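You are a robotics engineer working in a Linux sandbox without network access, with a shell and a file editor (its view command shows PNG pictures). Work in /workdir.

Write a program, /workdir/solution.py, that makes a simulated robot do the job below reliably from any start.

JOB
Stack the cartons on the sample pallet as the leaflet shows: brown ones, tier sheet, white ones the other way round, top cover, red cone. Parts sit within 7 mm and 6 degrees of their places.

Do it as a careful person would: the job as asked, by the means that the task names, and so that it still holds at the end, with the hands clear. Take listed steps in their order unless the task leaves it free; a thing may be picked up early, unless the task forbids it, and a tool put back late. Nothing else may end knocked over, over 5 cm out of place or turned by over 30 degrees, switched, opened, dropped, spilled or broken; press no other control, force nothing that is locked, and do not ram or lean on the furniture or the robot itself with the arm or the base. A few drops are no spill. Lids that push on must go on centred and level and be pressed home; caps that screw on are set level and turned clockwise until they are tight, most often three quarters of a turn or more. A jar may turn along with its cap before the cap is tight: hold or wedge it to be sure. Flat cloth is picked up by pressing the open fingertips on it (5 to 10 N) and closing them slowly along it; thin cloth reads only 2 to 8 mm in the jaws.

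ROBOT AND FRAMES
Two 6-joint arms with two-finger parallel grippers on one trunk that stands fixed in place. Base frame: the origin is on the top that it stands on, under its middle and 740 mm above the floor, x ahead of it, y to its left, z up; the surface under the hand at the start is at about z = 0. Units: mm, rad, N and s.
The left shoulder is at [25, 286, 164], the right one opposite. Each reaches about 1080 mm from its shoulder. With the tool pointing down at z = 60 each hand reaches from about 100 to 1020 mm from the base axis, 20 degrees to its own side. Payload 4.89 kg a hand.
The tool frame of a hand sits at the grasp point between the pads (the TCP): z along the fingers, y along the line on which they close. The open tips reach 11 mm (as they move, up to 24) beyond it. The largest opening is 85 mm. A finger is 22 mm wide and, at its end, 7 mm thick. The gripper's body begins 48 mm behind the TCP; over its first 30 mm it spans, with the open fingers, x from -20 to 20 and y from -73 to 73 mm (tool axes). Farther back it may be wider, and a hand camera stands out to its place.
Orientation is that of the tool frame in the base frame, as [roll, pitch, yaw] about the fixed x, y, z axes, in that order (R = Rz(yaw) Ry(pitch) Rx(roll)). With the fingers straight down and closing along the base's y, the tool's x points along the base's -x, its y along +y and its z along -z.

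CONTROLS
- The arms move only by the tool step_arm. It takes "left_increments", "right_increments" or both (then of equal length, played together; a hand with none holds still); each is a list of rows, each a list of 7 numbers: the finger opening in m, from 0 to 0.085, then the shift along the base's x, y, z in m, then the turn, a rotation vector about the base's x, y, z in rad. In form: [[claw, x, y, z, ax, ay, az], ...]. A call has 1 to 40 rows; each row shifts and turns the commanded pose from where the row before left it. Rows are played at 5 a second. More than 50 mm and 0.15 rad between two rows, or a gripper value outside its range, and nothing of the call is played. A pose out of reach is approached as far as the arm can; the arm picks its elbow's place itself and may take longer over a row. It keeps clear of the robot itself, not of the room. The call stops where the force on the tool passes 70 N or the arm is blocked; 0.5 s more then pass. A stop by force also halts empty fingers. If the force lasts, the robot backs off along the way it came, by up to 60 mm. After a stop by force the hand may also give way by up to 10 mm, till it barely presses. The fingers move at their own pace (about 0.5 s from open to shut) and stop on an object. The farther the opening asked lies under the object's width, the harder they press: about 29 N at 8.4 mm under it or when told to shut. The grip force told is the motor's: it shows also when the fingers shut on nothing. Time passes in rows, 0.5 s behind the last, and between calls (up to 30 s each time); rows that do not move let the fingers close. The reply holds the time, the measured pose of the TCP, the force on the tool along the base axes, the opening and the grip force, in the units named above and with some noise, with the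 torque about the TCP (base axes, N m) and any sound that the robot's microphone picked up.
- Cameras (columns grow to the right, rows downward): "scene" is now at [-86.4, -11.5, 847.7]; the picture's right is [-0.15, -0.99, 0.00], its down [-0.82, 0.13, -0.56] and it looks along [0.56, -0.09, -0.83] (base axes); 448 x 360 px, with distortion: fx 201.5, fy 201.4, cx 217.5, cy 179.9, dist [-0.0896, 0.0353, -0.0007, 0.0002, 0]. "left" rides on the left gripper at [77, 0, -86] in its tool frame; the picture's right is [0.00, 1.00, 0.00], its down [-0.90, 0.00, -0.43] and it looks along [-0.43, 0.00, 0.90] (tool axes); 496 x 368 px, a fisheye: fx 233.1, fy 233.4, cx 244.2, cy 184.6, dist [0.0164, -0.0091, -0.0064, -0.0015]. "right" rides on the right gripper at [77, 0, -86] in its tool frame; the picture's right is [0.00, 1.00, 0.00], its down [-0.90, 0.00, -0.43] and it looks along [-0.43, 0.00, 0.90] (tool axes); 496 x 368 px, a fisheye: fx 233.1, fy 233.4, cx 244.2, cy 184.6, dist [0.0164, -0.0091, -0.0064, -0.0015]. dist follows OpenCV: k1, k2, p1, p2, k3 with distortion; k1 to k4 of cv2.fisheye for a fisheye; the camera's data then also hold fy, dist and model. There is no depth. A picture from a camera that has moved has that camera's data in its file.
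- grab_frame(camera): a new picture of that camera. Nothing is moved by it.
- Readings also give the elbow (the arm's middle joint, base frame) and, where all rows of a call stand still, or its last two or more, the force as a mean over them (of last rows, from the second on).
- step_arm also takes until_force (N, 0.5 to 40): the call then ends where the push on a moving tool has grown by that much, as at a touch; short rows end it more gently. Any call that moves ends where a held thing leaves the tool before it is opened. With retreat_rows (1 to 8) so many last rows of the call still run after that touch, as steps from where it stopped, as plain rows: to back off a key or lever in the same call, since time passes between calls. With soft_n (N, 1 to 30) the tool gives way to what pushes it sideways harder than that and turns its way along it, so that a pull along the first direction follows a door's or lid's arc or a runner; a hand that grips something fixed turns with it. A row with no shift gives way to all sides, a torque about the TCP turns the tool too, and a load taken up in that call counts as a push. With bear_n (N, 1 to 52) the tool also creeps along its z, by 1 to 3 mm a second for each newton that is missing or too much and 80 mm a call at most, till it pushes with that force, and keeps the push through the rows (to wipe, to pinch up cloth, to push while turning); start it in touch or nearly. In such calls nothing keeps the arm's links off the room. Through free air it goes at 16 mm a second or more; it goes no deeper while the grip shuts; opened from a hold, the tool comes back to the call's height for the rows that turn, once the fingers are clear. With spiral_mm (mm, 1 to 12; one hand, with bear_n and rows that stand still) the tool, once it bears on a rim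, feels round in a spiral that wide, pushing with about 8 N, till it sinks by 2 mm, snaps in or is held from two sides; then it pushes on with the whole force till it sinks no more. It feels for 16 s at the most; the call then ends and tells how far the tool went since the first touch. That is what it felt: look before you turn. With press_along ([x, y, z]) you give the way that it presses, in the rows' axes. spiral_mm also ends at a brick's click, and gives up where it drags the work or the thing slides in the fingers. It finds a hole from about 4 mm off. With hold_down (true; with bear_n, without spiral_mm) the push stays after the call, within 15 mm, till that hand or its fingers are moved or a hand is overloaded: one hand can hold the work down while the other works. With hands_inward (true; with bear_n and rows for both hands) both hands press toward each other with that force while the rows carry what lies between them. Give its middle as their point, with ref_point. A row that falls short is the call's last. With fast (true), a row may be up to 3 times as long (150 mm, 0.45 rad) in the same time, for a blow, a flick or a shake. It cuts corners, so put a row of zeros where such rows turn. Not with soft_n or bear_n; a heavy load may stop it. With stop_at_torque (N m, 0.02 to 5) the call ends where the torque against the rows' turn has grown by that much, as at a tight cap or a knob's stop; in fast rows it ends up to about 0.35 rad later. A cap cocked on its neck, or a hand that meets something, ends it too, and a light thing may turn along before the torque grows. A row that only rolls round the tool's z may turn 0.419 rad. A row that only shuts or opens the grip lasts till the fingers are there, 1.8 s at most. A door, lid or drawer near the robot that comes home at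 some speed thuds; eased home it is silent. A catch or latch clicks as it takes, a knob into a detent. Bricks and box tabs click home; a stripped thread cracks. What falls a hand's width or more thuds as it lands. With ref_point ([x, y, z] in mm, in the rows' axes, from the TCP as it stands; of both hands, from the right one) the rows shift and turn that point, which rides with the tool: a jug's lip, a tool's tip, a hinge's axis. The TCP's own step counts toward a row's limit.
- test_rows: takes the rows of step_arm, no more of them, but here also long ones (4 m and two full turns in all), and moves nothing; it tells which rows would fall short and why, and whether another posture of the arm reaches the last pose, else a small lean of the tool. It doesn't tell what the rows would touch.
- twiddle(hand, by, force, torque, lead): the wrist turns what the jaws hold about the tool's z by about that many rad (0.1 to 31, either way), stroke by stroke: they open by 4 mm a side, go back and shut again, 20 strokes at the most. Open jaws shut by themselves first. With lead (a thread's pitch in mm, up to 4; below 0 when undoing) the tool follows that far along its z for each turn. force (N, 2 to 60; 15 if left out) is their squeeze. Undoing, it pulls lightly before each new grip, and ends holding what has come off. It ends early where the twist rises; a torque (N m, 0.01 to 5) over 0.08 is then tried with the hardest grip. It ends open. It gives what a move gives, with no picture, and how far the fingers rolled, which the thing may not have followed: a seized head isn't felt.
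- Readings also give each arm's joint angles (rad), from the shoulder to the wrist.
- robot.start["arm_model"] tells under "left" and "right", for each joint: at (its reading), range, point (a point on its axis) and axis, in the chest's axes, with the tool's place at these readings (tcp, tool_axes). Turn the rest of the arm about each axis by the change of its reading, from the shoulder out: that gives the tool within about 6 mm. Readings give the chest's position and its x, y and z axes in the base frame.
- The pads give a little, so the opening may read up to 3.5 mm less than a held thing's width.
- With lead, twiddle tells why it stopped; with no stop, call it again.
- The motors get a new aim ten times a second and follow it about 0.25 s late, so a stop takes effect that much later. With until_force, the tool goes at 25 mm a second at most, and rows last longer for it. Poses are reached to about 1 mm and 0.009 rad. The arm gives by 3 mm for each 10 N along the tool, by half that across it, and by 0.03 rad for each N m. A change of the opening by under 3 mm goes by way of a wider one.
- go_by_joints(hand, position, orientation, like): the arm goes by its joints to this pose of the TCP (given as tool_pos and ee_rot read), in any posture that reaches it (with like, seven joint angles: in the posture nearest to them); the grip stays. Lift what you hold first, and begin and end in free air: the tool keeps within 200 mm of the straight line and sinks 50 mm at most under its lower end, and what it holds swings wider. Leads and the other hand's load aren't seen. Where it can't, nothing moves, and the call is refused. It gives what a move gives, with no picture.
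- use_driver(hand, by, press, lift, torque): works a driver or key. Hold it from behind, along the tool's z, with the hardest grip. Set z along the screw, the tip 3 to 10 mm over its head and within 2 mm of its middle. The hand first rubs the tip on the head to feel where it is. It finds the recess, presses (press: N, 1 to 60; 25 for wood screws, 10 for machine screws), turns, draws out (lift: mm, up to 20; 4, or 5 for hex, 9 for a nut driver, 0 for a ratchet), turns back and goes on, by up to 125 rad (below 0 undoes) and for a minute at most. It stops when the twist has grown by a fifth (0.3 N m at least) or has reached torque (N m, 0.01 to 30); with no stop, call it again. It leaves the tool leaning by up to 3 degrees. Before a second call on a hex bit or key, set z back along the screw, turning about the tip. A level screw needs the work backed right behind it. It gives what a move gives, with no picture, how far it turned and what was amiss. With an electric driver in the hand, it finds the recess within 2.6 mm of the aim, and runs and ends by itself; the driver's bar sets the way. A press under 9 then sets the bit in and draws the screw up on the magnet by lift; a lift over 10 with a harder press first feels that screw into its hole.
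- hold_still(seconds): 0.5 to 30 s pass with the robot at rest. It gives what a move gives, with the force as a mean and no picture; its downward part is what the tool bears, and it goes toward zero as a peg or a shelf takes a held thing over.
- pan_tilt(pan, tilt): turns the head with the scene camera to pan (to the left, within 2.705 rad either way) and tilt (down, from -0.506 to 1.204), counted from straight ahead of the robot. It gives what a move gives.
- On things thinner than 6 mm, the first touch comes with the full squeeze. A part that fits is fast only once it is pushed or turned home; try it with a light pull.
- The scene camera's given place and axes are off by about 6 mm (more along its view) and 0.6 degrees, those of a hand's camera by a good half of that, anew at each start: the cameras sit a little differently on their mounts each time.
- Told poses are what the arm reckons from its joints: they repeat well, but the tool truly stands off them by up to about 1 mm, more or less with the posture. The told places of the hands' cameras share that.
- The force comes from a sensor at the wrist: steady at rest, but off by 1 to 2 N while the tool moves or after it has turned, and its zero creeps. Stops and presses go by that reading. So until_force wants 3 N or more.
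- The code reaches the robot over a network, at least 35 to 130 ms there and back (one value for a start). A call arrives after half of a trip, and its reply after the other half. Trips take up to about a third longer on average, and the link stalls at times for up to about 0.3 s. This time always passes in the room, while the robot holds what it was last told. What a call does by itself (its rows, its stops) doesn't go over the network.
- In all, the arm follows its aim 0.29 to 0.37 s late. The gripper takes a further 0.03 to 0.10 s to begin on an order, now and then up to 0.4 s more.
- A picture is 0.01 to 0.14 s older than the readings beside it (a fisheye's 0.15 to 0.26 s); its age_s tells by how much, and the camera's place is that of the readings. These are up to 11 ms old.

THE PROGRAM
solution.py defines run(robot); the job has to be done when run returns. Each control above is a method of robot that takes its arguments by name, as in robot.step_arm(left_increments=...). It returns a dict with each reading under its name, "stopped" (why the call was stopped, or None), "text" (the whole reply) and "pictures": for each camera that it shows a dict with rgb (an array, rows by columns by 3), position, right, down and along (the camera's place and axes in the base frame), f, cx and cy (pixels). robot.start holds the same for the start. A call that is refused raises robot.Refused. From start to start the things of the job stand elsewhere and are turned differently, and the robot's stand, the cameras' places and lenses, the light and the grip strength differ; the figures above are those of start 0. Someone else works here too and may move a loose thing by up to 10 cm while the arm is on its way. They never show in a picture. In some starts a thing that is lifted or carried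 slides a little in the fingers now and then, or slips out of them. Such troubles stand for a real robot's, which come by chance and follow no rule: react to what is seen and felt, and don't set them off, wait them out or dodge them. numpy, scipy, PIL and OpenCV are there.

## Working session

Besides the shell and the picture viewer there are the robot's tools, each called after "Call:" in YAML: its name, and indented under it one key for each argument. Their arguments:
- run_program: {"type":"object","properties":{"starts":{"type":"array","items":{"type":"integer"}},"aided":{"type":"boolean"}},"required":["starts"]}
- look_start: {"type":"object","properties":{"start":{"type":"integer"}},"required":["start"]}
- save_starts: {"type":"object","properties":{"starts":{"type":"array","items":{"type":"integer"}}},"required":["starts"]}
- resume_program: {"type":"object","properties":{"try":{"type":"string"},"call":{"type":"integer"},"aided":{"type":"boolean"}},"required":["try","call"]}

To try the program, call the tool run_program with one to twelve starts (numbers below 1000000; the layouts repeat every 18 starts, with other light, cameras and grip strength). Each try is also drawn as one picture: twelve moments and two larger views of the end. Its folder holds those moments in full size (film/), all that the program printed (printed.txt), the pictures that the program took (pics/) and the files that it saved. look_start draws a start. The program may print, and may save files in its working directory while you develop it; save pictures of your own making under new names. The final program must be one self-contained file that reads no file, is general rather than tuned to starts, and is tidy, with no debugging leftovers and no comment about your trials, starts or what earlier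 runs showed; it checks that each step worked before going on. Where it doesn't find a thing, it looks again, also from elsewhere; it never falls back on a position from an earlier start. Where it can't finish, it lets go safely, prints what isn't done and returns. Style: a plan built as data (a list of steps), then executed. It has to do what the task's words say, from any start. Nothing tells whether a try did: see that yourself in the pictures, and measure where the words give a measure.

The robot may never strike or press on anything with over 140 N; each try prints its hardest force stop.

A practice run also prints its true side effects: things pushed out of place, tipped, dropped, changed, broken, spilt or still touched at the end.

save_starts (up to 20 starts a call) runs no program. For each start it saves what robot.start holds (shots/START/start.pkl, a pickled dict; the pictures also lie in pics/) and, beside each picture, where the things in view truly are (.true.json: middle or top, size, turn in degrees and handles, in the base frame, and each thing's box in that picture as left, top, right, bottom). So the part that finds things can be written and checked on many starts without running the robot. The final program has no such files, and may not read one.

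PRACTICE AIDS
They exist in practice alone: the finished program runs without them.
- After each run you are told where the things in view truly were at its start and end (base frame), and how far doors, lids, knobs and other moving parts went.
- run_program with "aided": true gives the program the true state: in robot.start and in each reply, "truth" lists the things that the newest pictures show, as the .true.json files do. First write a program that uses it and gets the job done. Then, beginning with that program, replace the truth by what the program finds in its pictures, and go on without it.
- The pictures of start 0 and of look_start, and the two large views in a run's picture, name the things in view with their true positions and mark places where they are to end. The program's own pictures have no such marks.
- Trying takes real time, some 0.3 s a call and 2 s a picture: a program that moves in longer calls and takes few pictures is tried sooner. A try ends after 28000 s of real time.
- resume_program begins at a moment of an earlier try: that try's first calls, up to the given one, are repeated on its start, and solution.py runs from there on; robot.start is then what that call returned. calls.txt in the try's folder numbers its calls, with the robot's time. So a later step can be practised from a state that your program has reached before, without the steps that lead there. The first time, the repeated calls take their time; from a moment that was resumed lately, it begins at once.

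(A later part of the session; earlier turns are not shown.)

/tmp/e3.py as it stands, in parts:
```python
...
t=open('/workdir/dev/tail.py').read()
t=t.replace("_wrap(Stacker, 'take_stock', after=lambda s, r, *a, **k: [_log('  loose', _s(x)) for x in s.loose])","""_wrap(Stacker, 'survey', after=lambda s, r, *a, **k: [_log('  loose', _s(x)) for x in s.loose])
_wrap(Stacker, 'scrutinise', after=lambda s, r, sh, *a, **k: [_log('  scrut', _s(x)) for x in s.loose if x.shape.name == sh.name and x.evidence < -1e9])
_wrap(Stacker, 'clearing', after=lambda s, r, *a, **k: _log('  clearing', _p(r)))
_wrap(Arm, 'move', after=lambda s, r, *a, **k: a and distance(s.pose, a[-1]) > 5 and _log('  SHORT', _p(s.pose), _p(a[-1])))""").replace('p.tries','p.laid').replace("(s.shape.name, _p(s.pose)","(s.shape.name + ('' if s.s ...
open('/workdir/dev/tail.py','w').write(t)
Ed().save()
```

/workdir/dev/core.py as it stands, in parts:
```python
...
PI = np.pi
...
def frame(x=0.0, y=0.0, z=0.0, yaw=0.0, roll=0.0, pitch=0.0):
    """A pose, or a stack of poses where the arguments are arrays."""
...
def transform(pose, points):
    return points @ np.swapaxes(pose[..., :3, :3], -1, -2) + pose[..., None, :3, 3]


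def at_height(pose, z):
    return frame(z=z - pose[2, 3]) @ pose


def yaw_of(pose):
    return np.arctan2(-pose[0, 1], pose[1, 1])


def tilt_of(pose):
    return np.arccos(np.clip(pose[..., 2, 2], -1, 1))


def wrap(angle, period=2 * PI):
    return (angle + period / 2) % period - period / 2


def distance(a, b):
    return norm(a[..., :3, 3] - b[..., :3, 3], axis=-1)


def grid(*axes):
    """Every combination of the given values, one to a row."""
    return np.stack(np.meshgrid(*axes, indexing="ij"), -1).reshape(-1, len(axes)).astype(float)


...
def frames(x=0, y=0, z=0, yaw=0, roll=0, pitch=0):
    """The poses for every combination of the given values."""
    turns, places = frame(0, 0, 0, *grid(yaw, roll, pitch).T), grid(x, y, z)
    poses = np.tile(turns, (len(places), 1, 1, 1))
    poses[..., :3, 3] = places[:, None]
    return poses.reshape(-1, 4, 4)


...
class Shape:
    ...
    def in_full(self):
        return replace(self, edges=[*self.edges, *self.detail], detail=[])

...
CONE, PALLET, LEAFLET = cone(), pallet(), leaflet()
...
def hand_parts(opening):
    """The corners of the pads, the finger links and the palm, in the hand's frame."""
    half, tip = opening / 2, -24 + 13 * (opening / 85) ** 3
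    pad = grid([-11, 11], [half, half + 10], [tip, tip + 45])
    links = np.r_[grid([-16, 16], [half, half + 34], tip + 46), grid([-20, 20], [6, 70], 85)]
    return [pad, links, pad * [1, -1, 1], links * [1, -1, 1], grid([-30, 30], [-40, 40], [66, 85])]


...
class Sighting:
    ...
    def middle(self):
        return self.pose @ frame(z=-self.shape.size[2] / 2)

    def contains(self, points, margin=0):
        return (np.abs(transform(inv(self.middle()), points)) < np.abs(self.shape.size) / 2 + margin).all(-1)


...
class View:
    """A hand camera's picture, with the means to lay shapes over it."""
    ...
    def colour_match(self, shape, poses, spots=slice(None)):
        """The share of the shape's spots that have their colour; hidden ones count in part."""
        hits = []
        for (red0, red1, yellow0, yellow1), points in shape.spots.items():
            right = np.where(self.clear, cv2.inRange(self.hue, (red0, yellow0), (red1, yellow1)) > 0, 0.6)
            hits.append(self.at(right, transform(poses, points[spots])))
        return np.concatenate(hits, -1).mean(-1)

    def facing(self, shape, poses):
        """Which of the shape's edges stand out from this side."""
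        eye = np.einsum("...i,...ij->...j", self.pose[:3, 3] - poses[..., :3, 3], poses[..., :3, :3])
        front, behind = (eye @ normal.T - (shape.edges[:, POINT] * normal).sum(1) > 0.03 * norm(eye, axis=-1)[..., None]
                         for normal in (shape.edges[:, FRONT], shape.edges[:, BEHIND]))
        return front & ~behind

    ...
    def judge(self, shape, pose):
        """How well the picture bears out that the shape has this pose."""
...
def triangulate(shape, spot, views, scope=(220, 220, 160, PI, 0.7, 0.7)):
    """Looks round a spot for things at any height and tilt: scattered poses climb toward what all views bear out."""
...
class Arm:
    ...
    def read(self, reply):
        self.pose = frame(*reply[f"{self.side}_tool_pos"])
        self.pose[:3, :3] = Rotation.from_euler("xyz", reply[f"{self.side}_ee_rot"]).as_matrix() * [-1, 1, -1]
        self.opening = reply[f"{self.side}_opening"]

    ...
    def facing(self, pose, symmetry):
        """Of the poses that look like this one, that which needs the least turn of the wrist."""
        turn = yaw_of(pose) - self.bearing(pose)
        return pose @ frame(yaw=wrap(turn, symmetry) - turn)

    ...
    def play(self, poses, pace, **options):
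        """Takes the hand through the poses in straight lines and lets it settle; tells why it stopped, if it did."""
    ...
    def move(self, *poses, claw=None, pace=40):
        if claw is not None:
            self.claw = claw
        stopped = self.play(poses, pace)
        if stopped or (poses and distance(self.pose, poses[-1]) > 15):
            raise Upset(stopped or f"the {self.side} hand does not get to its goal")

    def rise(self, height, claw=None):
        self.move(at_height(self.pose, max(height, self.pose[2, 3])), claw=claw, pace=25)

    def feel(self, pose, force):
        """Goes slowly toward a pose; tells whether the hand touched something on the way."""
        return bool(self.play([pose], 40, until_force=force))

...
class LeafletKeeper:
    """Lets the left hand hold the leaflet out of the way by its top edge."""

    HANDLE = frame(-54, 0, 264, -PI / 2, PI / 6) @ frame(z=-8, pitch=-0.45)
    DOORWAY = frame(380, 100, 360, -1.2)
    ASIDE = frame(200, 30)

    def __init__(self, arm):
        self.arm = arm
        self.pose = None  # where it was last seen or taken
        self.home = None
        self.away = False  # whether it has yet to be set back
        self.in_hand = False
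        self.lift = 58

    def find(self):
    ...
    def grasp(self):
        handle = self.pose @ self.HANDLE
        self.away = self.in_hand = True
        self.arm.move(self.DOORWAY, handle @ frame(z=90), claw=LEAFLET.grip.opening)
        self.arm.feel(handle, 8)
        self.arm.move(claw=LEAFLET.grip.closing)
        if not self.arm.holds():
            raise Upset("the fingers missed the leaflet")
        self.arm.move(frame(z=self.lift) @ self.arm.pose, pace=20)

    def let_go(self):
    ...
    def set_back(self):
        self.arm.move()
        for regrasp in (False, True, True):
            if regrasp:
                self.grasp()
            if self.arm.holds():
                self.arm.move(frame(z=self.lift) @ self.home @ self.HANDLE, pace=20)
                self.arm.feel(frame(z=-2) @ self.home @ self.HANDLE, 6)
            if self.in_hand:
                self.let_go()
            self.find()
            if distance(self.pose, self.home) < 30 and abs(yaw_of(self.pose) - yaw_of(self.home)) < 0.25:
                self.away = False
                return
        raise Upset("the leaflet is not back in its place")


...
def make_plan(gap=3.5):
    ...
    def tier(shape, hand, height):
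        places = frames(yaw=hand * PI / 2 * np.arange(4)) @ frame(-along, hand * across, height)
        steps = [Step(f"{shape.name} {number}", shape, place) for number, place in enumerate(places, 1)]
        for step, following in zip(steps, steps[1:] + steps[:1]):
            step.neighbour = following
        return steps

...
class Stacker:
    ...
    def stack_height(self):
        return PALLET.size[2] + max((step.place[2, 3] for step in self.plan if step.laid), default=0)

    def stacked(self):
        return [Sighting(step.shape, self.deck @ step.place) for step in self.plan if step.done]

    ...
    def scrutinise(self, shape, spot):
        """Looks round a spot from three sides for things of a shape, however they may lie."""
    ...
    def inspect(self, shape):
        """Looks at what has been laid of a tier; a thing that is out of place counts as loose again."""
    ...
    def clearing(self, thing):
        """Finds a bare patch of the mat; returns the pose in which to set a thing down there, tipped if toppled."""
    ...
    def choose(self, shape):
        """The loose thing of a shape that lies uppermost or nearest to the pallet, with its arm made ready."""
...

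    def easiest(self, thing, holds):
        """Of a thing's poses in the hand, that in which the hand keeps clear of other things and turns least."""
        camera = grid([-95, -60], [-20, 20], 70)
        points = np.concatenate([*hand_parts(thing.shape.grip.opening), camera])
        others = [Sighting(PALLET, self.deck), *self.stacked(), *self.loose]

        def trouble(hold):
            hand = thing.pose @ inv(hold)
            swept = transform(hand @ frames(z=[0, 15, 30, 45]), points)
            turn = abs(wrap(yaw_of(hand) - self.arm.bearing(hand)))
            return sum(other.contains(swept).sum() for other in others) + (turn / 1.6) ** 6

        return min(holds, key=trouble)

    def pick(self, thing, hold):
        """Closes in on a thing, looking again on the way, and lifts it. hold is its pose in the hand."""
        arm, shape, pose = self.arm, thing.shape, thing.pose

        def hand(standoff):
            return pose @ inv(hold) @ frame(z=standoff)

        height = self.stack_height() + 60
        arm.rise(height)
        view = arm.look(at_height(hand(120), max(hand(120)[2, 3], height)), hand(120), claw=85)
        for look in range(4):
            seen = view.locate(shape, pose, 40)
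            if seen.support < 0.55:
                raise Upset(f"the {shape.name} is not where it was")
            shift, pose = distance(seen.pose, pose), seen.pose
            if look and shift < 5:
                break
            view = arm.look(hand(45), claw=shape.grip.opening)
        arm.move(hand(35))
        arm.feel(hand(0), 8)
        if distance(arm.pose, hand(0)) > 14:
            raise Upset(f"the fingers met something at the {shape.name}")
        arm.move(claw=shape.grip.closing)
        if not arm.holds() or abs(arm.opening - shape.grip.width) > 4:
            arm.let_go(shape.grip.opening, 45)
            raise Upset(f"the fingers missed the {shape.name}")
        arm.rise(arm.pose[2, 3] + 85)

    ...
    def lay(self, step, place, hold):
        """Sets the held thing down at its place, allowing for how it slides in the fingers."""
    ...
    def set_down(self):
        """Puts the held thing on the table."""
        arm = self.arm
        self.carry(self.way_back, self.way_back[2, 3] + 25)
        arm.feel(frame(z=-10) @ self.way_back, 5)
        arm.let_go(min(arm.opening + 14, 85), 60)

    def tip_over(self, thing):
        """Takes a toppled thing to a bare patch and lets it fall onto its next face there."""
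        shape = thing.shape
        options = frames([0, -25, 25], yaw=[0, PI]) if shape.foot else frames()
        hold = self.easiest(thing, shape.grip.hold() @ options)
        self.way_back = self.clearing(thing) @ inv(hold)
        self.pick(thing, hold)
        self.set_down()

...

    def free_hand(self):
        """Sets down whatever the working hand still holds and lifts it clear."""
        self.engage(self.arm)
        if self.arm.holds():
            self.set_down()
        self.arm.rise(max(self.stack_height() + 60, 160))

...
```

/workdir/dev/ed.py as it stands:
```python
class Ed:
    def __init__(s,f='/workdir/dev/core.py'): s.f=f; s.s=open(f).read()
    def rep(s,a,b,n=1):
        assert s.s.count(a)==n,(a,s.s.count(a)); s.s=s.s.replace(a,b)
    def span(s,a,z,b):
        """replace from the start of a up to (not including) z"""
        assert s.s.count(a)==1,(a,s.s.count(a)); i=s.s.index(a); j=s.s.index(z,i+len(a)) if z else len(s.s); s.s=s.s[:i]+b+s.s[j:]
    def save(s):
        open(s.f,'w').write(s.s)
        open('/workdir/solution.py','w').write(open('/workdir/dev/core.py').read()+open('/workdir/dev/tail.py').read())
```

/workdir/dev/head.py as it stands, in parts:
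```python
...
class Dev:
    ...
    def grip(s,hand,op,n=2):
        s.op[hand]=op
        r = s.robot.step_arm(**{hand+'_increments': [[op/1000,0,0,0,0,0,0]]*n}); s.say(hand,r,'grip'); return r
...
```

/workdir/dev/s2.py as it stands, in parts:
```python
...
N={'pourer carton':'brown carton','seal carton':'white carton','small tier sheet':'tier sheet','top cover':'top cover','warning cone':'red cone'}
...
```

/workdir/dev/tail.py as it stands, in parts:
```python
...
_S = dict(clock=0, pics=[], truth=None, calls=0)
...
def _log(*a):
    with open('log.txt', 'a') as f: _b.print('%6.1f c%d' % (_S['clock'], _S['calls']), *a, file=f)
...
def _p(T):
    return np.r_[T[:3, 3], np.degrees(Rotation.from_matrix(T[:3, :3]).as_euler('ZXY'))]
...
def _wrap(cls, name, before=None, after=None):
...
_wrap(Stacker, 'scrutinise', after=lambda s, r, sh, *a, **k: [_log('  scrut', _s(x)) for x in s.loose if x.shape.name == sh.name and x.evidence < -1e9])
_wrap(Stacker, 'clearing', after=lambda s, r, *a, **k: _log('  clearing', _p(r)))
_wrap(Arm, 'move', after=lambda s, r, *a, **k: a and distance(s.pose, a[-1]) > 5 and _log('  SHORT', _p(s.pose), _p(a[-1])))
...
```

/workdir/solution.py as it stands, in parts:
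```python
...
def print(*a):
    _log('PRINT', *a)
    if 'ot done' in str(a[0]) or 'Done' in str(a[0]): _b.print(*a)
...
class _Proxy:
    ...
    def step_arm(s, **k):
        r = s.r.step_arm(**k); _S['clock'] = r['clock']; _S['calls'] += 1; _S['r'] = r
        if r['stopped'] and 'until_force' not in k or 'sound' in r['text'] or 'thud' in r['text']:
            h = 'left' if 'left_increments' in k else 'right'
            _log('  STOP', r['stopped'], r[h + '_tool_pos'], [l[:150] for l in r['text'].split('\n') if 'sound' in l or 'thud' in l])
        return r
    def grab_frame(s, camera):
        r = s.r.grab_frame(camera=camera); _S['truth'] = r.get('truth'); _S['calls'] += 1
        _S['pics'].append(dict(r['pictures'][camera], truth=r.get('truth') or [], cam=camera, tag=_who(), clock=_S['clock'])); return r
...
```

```bash
cd /workdir && grep -n -B3 -A4 "its goal" runs/019_start73/log.txt | grep -v loose | cut -c1-190 | head -40; grep -n -A12 "c349 .*chose" runs/019_start76/log.txt | cut -c1-210;  grep -n -A6 "c300 .*chose" runs/019_start76/log.txt | cut -c1-210; python - <<'E'
import cv2,numpy as np,glob
ims=[cv2.imread(f)[600:] for f in sorted(glob.glob('/workdir/runs/019*/film.png'))]
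cv2.imwrite('/workdir/dev/t.png',np.vstack(ims[1:]))
E
```

```text
41- 108.5 c57 STEP brown carton 3
42- 114.8 c60     find pic 17 leaflet [ 227.7 -237.4    0.    -2.     0.     0. ] sup 0.87 ev 21 ERR [-0.3  0.6 -0.5 -0. ] tilt 0
43- 125.7 c62     feel False short by [ 0.5 -0.2  0.6] op 60.5 grip 0.0 F [-0.5, -0.6, 0.0] [0.07, -0.05, 0.07]
44: 129.0 c64 PRINT Upset: the left hand does not get to its goal
45- 134.8 c67     feel True short by [ 2.4  3.6 19.8] op 3.2 grip 27.8 F [0.4, -0.1, 0.0] [0.11, 0.28, 0.1]
46- 145.5 c72     find pic 18 leaflet [ 241.  -244.8    0.    -0.6    0.     0. ] sup 0.79 ev 18 ERR [ 0.   0.2 -0.5  0.4] tilt 0
47- 150.9 c76     inspect pic 19 brown carton [ 493.1 -207.3   91.    -0.3    0.     0. ] sup 0.93 ev 51 ERR [ 0.1 -0.3 -0.5 -0.3] tilt 0
48- 150.9 c76     inspect pic 19 brown carton [ 462.6 -122.5   91.   -90.     0.     0. ] sup 0.97 ev 54 ERR [-0.4  0.5 -0.5 -0. ] tilt 0
--
159- 738.5 c307     find pic 84 leaflet [ 226.2 -221.8    0.     2.3    0.     0. ] sup 0.82 ev 19 ERR [ 0.2  0.2 -0.5  0.3] tilt 0
160- 749.5 c309     feel False short by [-0.4 -0.5 -0.5] op 60.5 grip 0.0 F [-0.8, -0.3, 0.3] [0.05, -0.06, 0.06]
161: 752.8 c311 PRINT Upset: the left hand does not get to its goal
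162: 755.3 c313 PRINT Upset: the left hand does not get to its goal
163- 760.2 c316     feel True short by [-0.5 -0.3 27.2] op 3.2 grip 27.5 F [-0.3, -0.3, -2.9] [-0.05, 0.06, 0.02]
164- 770.7 c321     find pic 85 leaflet [ 230.7 -232.4    0.     0.8    0.     0. ] sup 0.84 ev 20 ERR [-0.3  0.6 -0.5 -0.2] tilt 0
165- 775.9 c325     inspect pic 86 white carton [494.1 -96.3 150.    1.1   0.    0. ] sup 0.94 ev 52 ERR [ 0.1  0.7 -0.5  0.1] tilt 0
166- 775.9 c325     inspect pic 86 white carton [ 460.6 -178.2  150.    90.2    0.     0. ] sup 0.95 ev 53 ERR [-0.4  0.8 -0.5  0.2] tilt 0
--
182-1182.4 c415     find pic 120 leaflet [ 220.6 -230.9    0.     1.     0.     0. ] sup 0.86 ev 20 ERR [-0.4  0.1 -0.5  0. ] tilt 0
183-1193.2 c417     feel False short by [0.4 0.1 0.3] op 60.1 grip 0.0 F [-0.3, 0.4, -0.4] [-0.07, -0.07, 0.0]
184:1196.7 c419 PRINT Upset: the left hand does not get to its goal
185-1202.9 c422     feel False short by [ 1.9  4.  17.8] op 3.2 grip 28.0 F [0.7, 0.5, 2.7] [-0.34, 0.22, 0.08]
186-1214.1 c427     find pic 121 leaflet [ 240.2 -242.9    0.    -0.1    0.     0. ] sup 0.79 ev 18 ERR [-0.8  0.1 -0.5 -0.1] tilt 0
187-1219.4 c431     inspect pic 122 white carton [494.  -96.5 150.    1.1   0.    0. ] sup 0.91 ev 49 ERR [ 0.   0.5 -0.5  0.1] tilt 0
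188-1219.4 c431     inspect pic 122 white carton [ 460.8 -178.4  150.    90.1    0.     0. ] sup 0.94 ev 52 ERR [-0.2  0.6 -0.5  0.1] tilt 0
186: 755.2 c349   chose right white carton/foot-1.6 [ 564.9 -283.2   49.5  163.1   -0.6   -0.7] sup 0.61 ev -inf ERR [ -0.3   0.1  -0.5 179.1] tilt 90
187- 759.7 c353   clearing [ 534.7 -563.9   50.1   57.5   57.3    0. ]
188- 764.3 c356     pick pic 102 white carton/foot-1.6 [ 565.6 -283.1   49.5  163.5   -0.6   -0.7] sup 0.81 ev 33 ERR [  0.3   0.3  -0.5 179.5] tilt 90
189- 766.1 c358     pick pic 103 white carton/foot-1.6 [ 565.8 -283.    49.5  163.5   -0.6   -0.7] sup 0.70 ev 24 ERR [  0.6   0.3  -0.5 179.5] tilt 90
190- 769.3 c360     feel True short by [ 1.2 -0.5 27.6] op 69.2 grip 0.0 F [-1.0, -1.2, 0.9] [0.12, -0.1, 0.0]
191- 769.3 c360 PRINT Upset: the fingers met something at the white carton
192- 775.2 c364     inspect pic 104 white carton [493.5 -93.3 150.   -0.1   0.    0. ] sup 0.96 ev 54 ERR [ 1.5 -0.3 -0.5 -0.1] tilt 0
193- 775.2 c364     inspect pic 104 white carton [ 464.  -176.2  150.    90.3    0.     0. ] sup 0.97 ev 55 ERR [ 1.  -0.2 -0.5  0.3] tilt 0
194- 775.2 c364   done xxxxxxx....
195- 787.5 c371   scrut white carton/foot-1.6 [ 565.4 -283.    48.5  163.6   -0.8    0.8] sup 0.73 ev -inf ERR [  0.8   0.3  -1.5 179.6] tilt 90
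196- 787.5 c371 STEP white carton 3
197- 787.5 c371   chose right white carton/foot-1.6 [ 565.4 -283.    48.5  163.6   -0.8    0.8] sup 0.73 ev -inf ERR [  0.8   0.3  -1.5 179.6] tilt 90
198- 821.1 c375   clearing [ 534.7 -563.9   50.1   57.5   57.3    0. ]
165: 636.2 c300   chose left white carton/foot0.0 [499.8 -47.4 115.5 -87.5  -3.6  22.5] sup 0.75 ev -inf ERR [  -2.3   -9.6    3.8 -179.5] tilt 59
166- 645.5 c306   clearing [551.  412.3  82.6  14.9   0.   57.3]
167- 651.4 c309     pick pic 89 white carton/foot0.0 [499.8 -47.3 115.6 -87.4  -3.5  22.5] sup 0.52 ev 18 ERR [  -2.2   -9.4    3.9 -179.4] tilt 59
168- 651.4 c309 PRINT Upset: the white carton is not where it was
169- 656.4 c313     inspect pic 90 white carton [492.6 -93.7 150.   -0.2   0.    0. ] sup 0.96 ev 54 ERR [-0.4 -0.7 -0.5 -0.2] tilt 0
170- 656.4 c313   done xxxxxx.....
171- 667.6 c320   scrut white carton/foot-1.6 [ 564.9 -283.2   49.5  163.1   -0.6   -0.7] sup 0.61 ev -inf ERR [ -0.3   0.1  -0.5 179.1] tilt 90
```

View /workdir/dev/t.png

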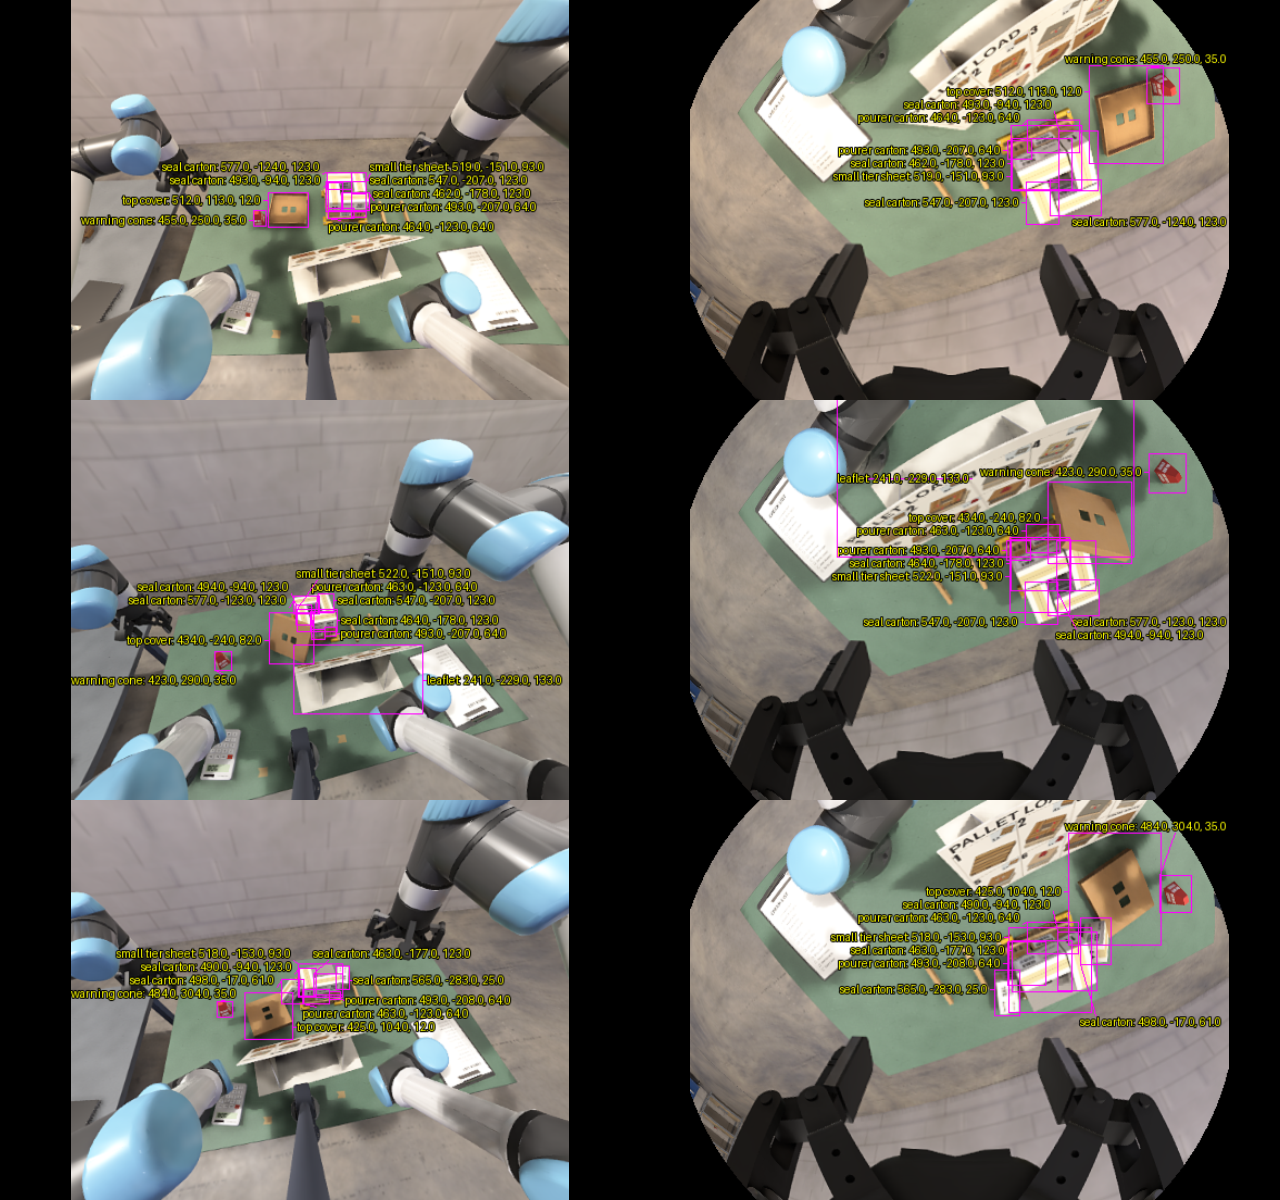

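```bash
cd /workdir && cat dev/park.py; cat dev/core.py > solution.py; cat >> solution.py <<'E'
def run(robot):
    np.set_printoptions(precision=1,suppress=True)
    s=robot.start
    for k in ('left_tool_pos','left_joint angles','right_tool_pos','right_joint angles','right_elbow'): print(k,s[k])
    print(robot.test_rows(left_increments=[[0,0,0,.02,0,0,0]]*5)['text'][:900])
    r=robot.step_arm(left_increments=[[0,0,0,.02,0,0,0]]*3+[[0,0,0,0,0,0,0]]*2); print(r['text'][:900])
    robot.pan_tilt(pan=-0.7,tilt=1.0); robot.grab_frame(camera='scene'); robot.grab_frame(camera='right')
E
```

```text
import sys; sys.path.insert(0,'dev')
from kin import *
import cv2
def spheres(A,q):
    _,_,P,X=A.fk(q); el=P[3]+X[1]*((P[1]-P[3])@X[1]); lat=(P[1]-P[0]); lat/=np.linalg.norm(lat)
    S=[np.r_[P[1]+t*(el-P[1]),50] for t in np.linspace(0,1,22)]+[np.r_[P[1]+lat*t,60] for t in(-100,-60,-20,0,20)]
    S+=[np.r_[P[3]+t*(P[4]-P[3]),42] for t in np.linspace(0,1,8)]+[np.r_[el+t*(P[3]-el),60] for t in (0,.5,1)]
    return np.array(S)
poly=np.array([[-96,0],[96,0],[-44,265],[-48,265.]])
def dist(S,L):
    a=L[2]; n=np.array([np.cos(a),np.sin(a)]); sd=np.array([-n[1],n[0]])
    d=S[...,:2]-L[:2]; q=np.stack([d@n,S[...,2]],-1); w=np.maximum(np.abs(d@sd)-210,0)
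    best=1e9; ins=True
    for i in range(4):
        A,B=poly[i],poly[(i+1)%4]; e=B-A; t=np.clip((q-A)@e/(e@e),0,1)
        best=np.minimum(best,np.linalg.norm(q-A-t[...,None]*e,axis=-1)); ins=ins&((q-A)@np.array([-e[1],e[0]])>0)
    return (np.hypot(np.where(ins,0,best),w)-S[...,3]).min(-1)
def rect(c,a,h):
    u=np.array([np.cos(a),np.sin(a)]);v=np.array([-u[1],u[0]]); return np.array([np.array(c[:2])+i*u*h[0]+j*v*h[1] for i,j in[(1,1),(1,-1),(-1,-1),(-1,1)]])
def gap(A,B):
    g=-1e9
    for P in(A,B):
        for e in(P[1]-P[0],P[2]-P[1]):
            e=e/np.linalg.norm(e);a=A@e;b=B@e; g=max(g,a.min()-b.max(),b.min()-a.max())
    return g
for s in range(18):
    d=pickle.load(open(f'shots/{s}/start.pkl','rb')); T=truth(s)
    L=[t for t in T if t['name']=='leaflet']
    L=L[0] if L else {8:{'centre':[205,-135],'yaw':99},9:{'centre':[222,-240],'yaw':91}}[s]
    T=[t for t in T if t['name']!='leaflet']
    pal=[t for t in T if 'pallet' in t['name']][0]; py=pal['centre'][1]
    obs=[rect(t['centre'],np.radians(t['yaw']),np.array(t['size'])/2+(10 if t is pal else 0)) for t in T]+[rect([0,0],0,[55,55]),rect([75,py+415],0,[78,55])]
    arms={h:Arm(d,h) for h in('left','right')}
    def SS(h,p):
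        q=arms[h].ik(np.array(p,float),down(np.pi)); 
        return spheres(arms[h],q) if q is not None else np.tile([200,0,0,500.],(38,1))
    parts=[t for t in T if t is not pal]
    pick=np.array([[SS(h,[*t['centre'][:2],t['foot_top_z'][1]-(10 if 'carton' in t['name'] else -10)]) for h in arms] for t in parts])
    pl=np.array([[SS(h,[520+a,py+b,80]) for a,b in[(57,15),(-57,-15),(15,-57),(-15,57)]] for h in arms])
    res=[]
    for x in range(150,300,10):
      for y in range(-100,101,10):
        for a in np.radians([-15,-10,-5,0,5,10,15]):
            Lp=np.array([x,y,a])
            c=np.minimum(dist(pick,Lp),dist(pl,Lp).min(1)).max(1).min()
            if c<-15: continue
            R=rect(Lp,a,[96,210]); g=min(gap(R,o) for o in obs)
            res.append((round(min(c,g)),round(c),round(g),x,y,round(np.degrees(a))))
    res.sort(reverse=True)
    r0=[r for r in res if r[-1]==0]
    Lp=np.array([*res[0][3:5],np.radians(res[0][5])])
    print(s,L['centre'][:2],L['yaw']-90,res[0],r0[0],dist(pl,Lp).round().tolist())
```

Call:
resume_program:
  try: "019_start73"
  call: 63
  aided: true

```text
start 73: the program ran to its end; ended at 131 s after 5 calls; force stops 0; side effects: load leaflet is still touched; picture: runs/020_start73/film.png
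truly, at the start (base frame, mm): pourer carton middle [667.0, -325.0, 28.0], turned 0.0 degrees; pourer carton middle [663.0, 9.0, 28.0], turned -175.0 degrees; pourer carton middle [636.0, -405.0, 28.0], turned -176.0 degrees; pourer carton middle [665.0, 96.0, 28.0], turned -173.0 degrees; seal carton middle [651.0, 184.0, 28.0], turned 177.0 degrees; seal carton middle [673.0, -137.0, 28.0], turned 95.0 degrees; seal carton middle [630.0, 358.0, 28.0], turned 124.0 degrees; seal carton middle [592.0, -565.0, 28.0], turned 170.0 degrees; small tier sheet middle [465.0, -385.0, 20.0], turned 90.0 degrees; top cover middle [385.0, 85.0, 12.0], turned 87.0 degrees; warning cone middle [475.0, 241.0, 35.0], turned -122.0 degrees; sample pallet middle [520.0, -150.0, 18.0], turned 90.0 degrees; leaflet middle [228.0, -238.0, 133.0], turned 88.0 degrees
truly, at the end (base frame, mm): pourer carton middle [667.0, -325.0, 28.0], turned 0.0 degrees; pourer carton middle [493.0, -207.0, 64.0], turned 180.0 degrees; pourer carton middle [636.0, -405.0, 28.0], turned -176.0 degrees; pourer carton middle [463.0, -123.0, 64.0], turned 90.0 degrees; seal carton middle [651.0, 184.0, 28.0], turned 177.0 degrees; seal carton middle [673.0, -137.0, 28.0], turned 95.0 degrees; seal carton middle [630.0, 358.0, 28.0], turned 124.0 degrees; seal carton middle [592.0, -565.0, 28.0], turned 170.0 degrees; small tier sheet middle [465.0, -385.0, 20.0], turned 90.0 degrees; top cover middle [385.0, 85.0, 12.0], turned 87.0 degrees; warning cone middle [475.0, 241.0, 35.0], turned -122.0 degrees; leaflet middle [229.0, -241.0, 170.0], turned 88.0 degrees
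left_tool_pos [178.4, -235.8, 257.1]
left_joint angles [1.3, 0.25, 0.0, 1.822, 2.688, 1.876, -0.524]
right_tool_pos [230.1, -263.0, 520.0]
right_joint angles [0.297, -0.606, 0.0, 1.55, 1.086, 1.709, 0.784]
right_elbow [-173.0, -483.9, 514.0]
every row is in reach
clock: 129.1
left_tool_pos: [176.3, -239.5, 301.9]
left_ee_rot: [2.592, 0.377, 1.299]
left_contact_force: [-5.4, -14.8, -33.5]
left_mean force: [-5.79, -14.64, -34.06]
left_torque: [0.14, 0.39, -0.16]
left_opening: 2.9
left_gripper_force: 27.3
left_joint angles: [1.299, 0.208, 0.0, 1.735, 2.539, 1.859, -0.527]
left_elbow: [76.8, 333.9, 580.1]
right_tool_pos: [230.1, -263.0, 520.0]
right_ee_rot: [3.14, 0.197, 2.644]
right_contact_force: [-1.1, 0.0, 2.0]
right_mean force: [-0.88, -0.08, 1.83]
right_torque: [0.01, -0.09, 0.0]
right_opening: 85.2
right_gripper_force: 0.0
right_joint angles: [0.297, -0.606, 0.0, 1.55, 1.086, 1.709, 0.784]
right_elbow: [-173.0, -483.9, 514.0]
left joints allow a turn about the tool's z of: [2.443, -3.491]
chest position: [0.1, 0.1, 164.1]
chest axes: [[1.0, 0.0, 0.0], [0.0, 1.0, 0.0], [0.0, 0.0, 1.0]]
head pan, tilt: [-0.251, 0.874]
```

```bash
cd /workdir && ls runs/020_start73/pics; python - <<'E'
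import cv2,numpy as np,glob
f=sorted(glob.glob('/workdir/runs/020_start73/pics/*.png'))
ims=[cv2.resize(cv2.imread(x),(900,700),interpolation=cv2.INTER_CUBIC) for x in ([x for x in f if 'scene' in x][-1],[x for x in f if 'right' in x][-1])]
cv2.imwrite('/workdir/dev/t.png',np.hstack(ims))
E
```

```text
086_scene.json
086_scene.png
087_right.json
087_right.png
```

View /workdir/dev/t.png

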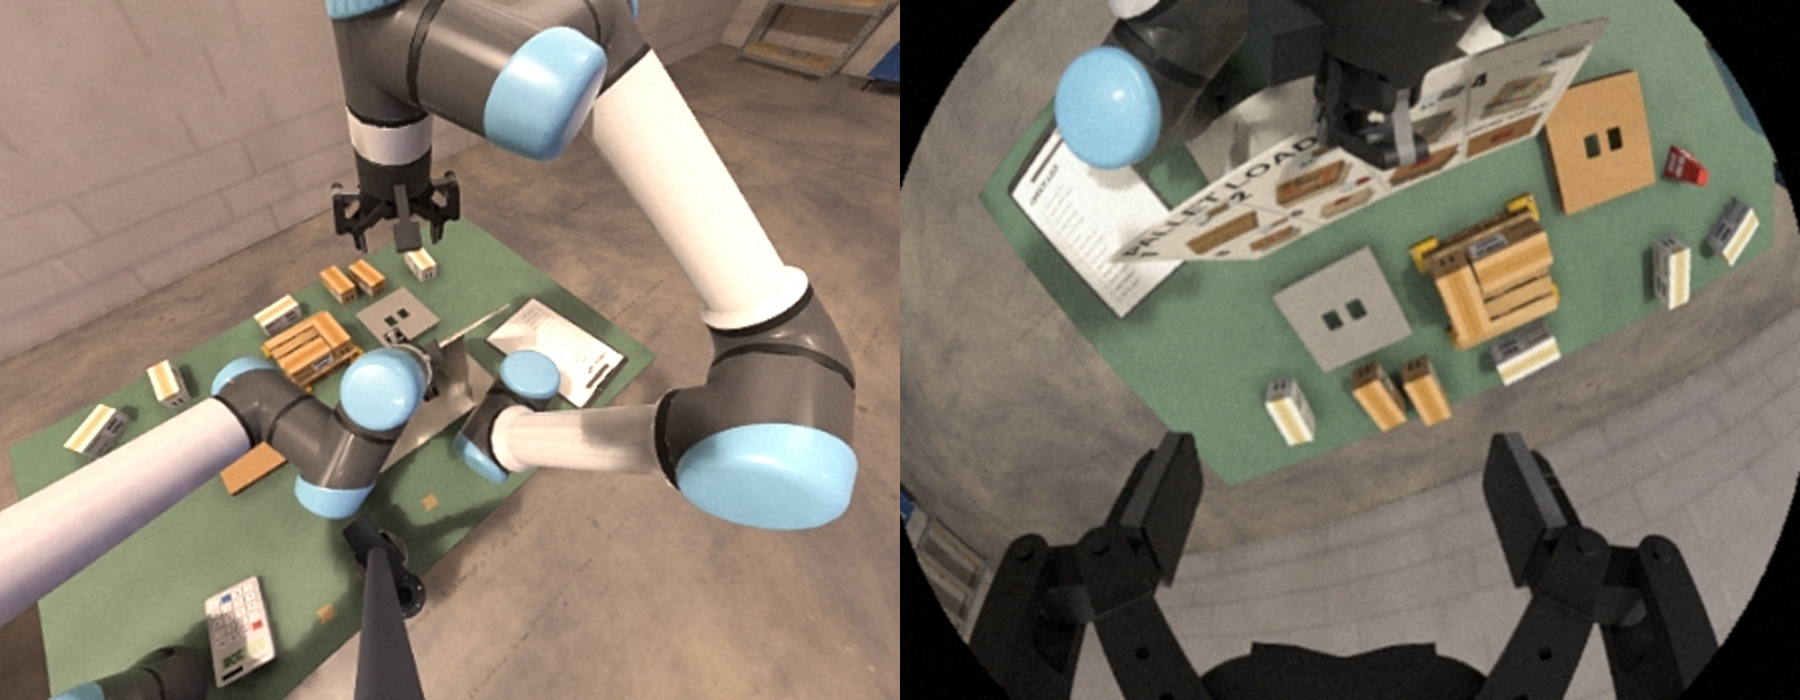

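```bash
cd /workdir && cat > /tmp/e5.py <<'E'
import sys; sys.path.insert(0,'/workdir/dev')
from ed import Ed
e=Ed()
e.rep('''    ASIDE = frame(200, 30)
''','''    ASIDE = frame(200, 30)
    FORWARD = 16  # keeps the stand from catching on the base of the right arm
''')
e.rep('''        self.arm.move(frame(z=self.lift) @ self.arm.pose, pace=20)
''','''        self.arm.move(*frame(self.FORWARD, 0, [2, self.lift]) @ self.arm.pose, pace=20)
''')
e.rep('''frame(z=self.lift) @ self.home @ self.HANDLE''','''frame(self.FORWARD, 0, self.lift) @ self.home @ self.HANDLE''')
e.rep('''frame(z=-2) @ self.home @ self.HANDLE''','''frame(self.FORWARD, 0, -2) @ self.home @ self.HANDLE''')
e.rep('distance(self.pose, self.home) < 30','distance(self.pose, self.home) < 35')
e.rep('hand * PI / 2 * np.arange(4)','hand * PI / 2 * np.arange(1, 5)')
e.span('''    def easiest(self''','''    def pick(self''','''    def obstacles(self, thing, hold):
        """What the hand would meet on its way to this hold of a thing, once for each point of contact."""
        camera = grid([-95, -60], [-20, 20], 70)
        points = np.concatenate([*hand_parts(thing.shape.grip.opening), camera])
        swept = transform(thing.pose @ inv(hold) @ frames(z=[6, 20, 35, 50]), points)
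        others = [Sighting(PALLET, self.deck), *self.stacked(), *self.loose]
        return [other for other in others for _ in range(other.contains(swept, -3).sum())]

    def easiest(self, thing, holds):
        """Of a thing's poses in the hand, that in which the hand keeps clear of other things and turns least."""

        def trouble(hold):
            hand = thing.pose @ inv(hold)
            turn = wrap(yaw_of(hand) - self.arm.bearing(thing.pose))
            return 3 * len(self.obstacles(thing, hold)) + (turn / 2.4) ** 12 + abs(hold[0, 3]) / 40

        return min(holds.reshape(-1, 4, 4), key=trouble)

''')
e.span('''    def tip_over(self''','''    def free_hand''','''    def drag(self, thing, obstacles):
        """Draws a thing that lies too close to others for the open hand away from them with the fingertips."""
        arm = self.arm
        x, y = sum((other.pose - thing.pose)[:2, 3] for other in obstacles)
        inward, bearing = np.arctan2(y, x), arm.bearing(thing.pose)
        touch = frame(*thing.pose[:3, 3], bearing + np.clip(wrap(inward - bearing), -2.8, 2.8)) @ frame(pitch=-0.25)
        above = at_height(touch, max(self.stack_height(), touch[2, 3]) + 60)
        arm.move(at_height(above, arm.pose[2, 3]), above, claw=8)
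        arm.feel(touch, 6)
        arm.play([frame(-45 * np.cos(inward), -45 * np.sin(inward)) @ arm.pose], 5, bear_n=6)
        arm.rise(above[2, 3])

    def stack(self, step):
        """Fetches a thing and lays it in its place. One that is hemmed in or toppled is only put right."""
        thing = self.choose(step.shape)
        self.loose.remove(thing)
        arm, shape = self.arm, thing.shape
        place = arm.facing(self.deck @ step.place, step.shape.symmetry)
        # Beside a neighbour, a finger finds room only in the hollow of the pinwheel, off the carton's middle.
        offsets = np.array([12 * step.neighbour.done, 24, 36] if step.neighbour else 0)
        holds = frames(-offsets * (inv(place) @ self.deck @ step.place)[0, 0]) @ shape.grip.hold()
        turns = frames(yaw=np.arange(0, 2 * PI, PI if shape.foot else shape.symmetry))
        hold = self.easiest(thing, holds[:, None] @ turns)
        on_pallet = np.abs((inv(self.deck) @ thing.pose)[:2, 3]).max() < 95
        if step.attempts > 1 and not on_pallet and self.obstacles(thing, hold):
            self.drag(thing, self.obstacles(thing, hold))
            self.scrutinise(step.shape, thing.pose)
        elif shape.foot is not None:
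            self.way_back = self.clearing(thing) @ inv(hold)
            self.pick(thing, hold)
            self.set_down()
            self.scrutinise(step.shape, self.way_back)
        else:
            squared = hold @ frame(yaw=-yaw_of(hold))
            spot = self.clearing(thing) if on_pallet or tilt_of(thing.pose) > 0.06 else thing.pose
            self.way_back = arm.facing(spot, shape.symmetry) @ inv(squared)
            self.pick(thing, hold)
            self.lay(step, place, squared)
            self.inspect(step.shape)

''')
e.rep("offsets = np.array([12 * step.neighbour.done, 24, 36] if step.neighbour else 0)","offsets = np.array([12 * step.neighbour.done, 24, 36] if step.neighbour and shape.foot != 0 else 0)")
e.save()
t=open('/workdir/dev/tail.py').read()
t=t.replace("_wrap(Stacker, 'clearing'","""_wrap(Stacker, 'easiest', after=lambda s, r, th, *a: _log('  hold', _p(r), 'OBST' * bool(s.obstacles(th, r)), [o.shape.name[:5] for o in s.obstacles(th, r)]))
_wrap(Stacker, 'drag', before=lambda s, *a: _log('PRINT drag'))
_wrap(LeafletKeeper, 'grasp', after=lambda s, r: _log('  leaflet lifted F', _S['r']['left_contact_force'], _S['r']['left_torque']))
_wrap(Stacker, 'clearing'""")
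open('/workdir/dev/tail.py','w').write(t)
E
python /tmp/e5.py; cat > dev/s5.py <<'E'
import sys; sys.path.insert(0,'dev')
from s2 import *
P=pickle.load(open(sys.argv[1]+'/pics.pkl','rb')); sh=eval(sys.argv[2])
V=lambda i:View(P[i],P[i]['hand'],P[i]['opening'],P[i]['mount'])
I=[i for i,p in enumerate(P) if p['tag']=='scrutinise'][::3]
print([(i,round(P[i]['clock'])) for i in I])
for k in map(int,sys.argv[3:]):
    views=[V(i) for i in range(k,k+3)]; out=[]
    for v in [sh.in_full(),*sh.toppled]: out+=triangulate(v,views[1].hand@frame(20),views)
    out.sort(key=lambda s:-s.support)
    T={tuple(t['centre']):t for i in range(k,k+3) for t in P[i]['truth'] if N.get(t['name'])==sh.name and t['tilt']}
    for c,t in T.items():
        print(k,views[1].hand[:3,3],c,t['tilt'])
        for s in [s for s in out if norm(s.middle()[:3,3]-c)<40][:3]: print('    ',s.shape.foot,round(s.support,2),s.middle()[:3,3]-c,round(np.degrees(tilt_of(s.pose))),[(round(float(v.judge(s.shape,s.pose).support),2),round(float(v.colour_match(s.shape,s.pose)),2)) for v in views])
E
python dev/s5.py runs/019_start76 WHITE; python dev/s5.py runs/019_start75 COVER
```

```text
[(27, 189), (45, 320), (58, 395), (72, 518), (75, 561), (91, 660), (105, 780), (113, 842), (121, 903), (129, 966), (137, 1028), (145, 1090)]
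[(10, 74), (25, 175), (46, 335), (85, 625), (96, 724), (102, 756), (105, 774), (108, 794), (114, 840), (117, 858), (120, 876), (125, 897), (128, 915), (135, 968), (138, 986), (141, 1005), (144, 1023), (150, 1051), (153, 1069), (156, 1088), (162, 1135), (165, 1153), (168, 1170), (173, 1192), (176, 1210), (183, 1263), (186, 1280), (189, 1300), (192, 1318), (198, 1346), (201, 1364), (204, 1384), (210, 1430), (213, 1448), (216, 1466)]
```

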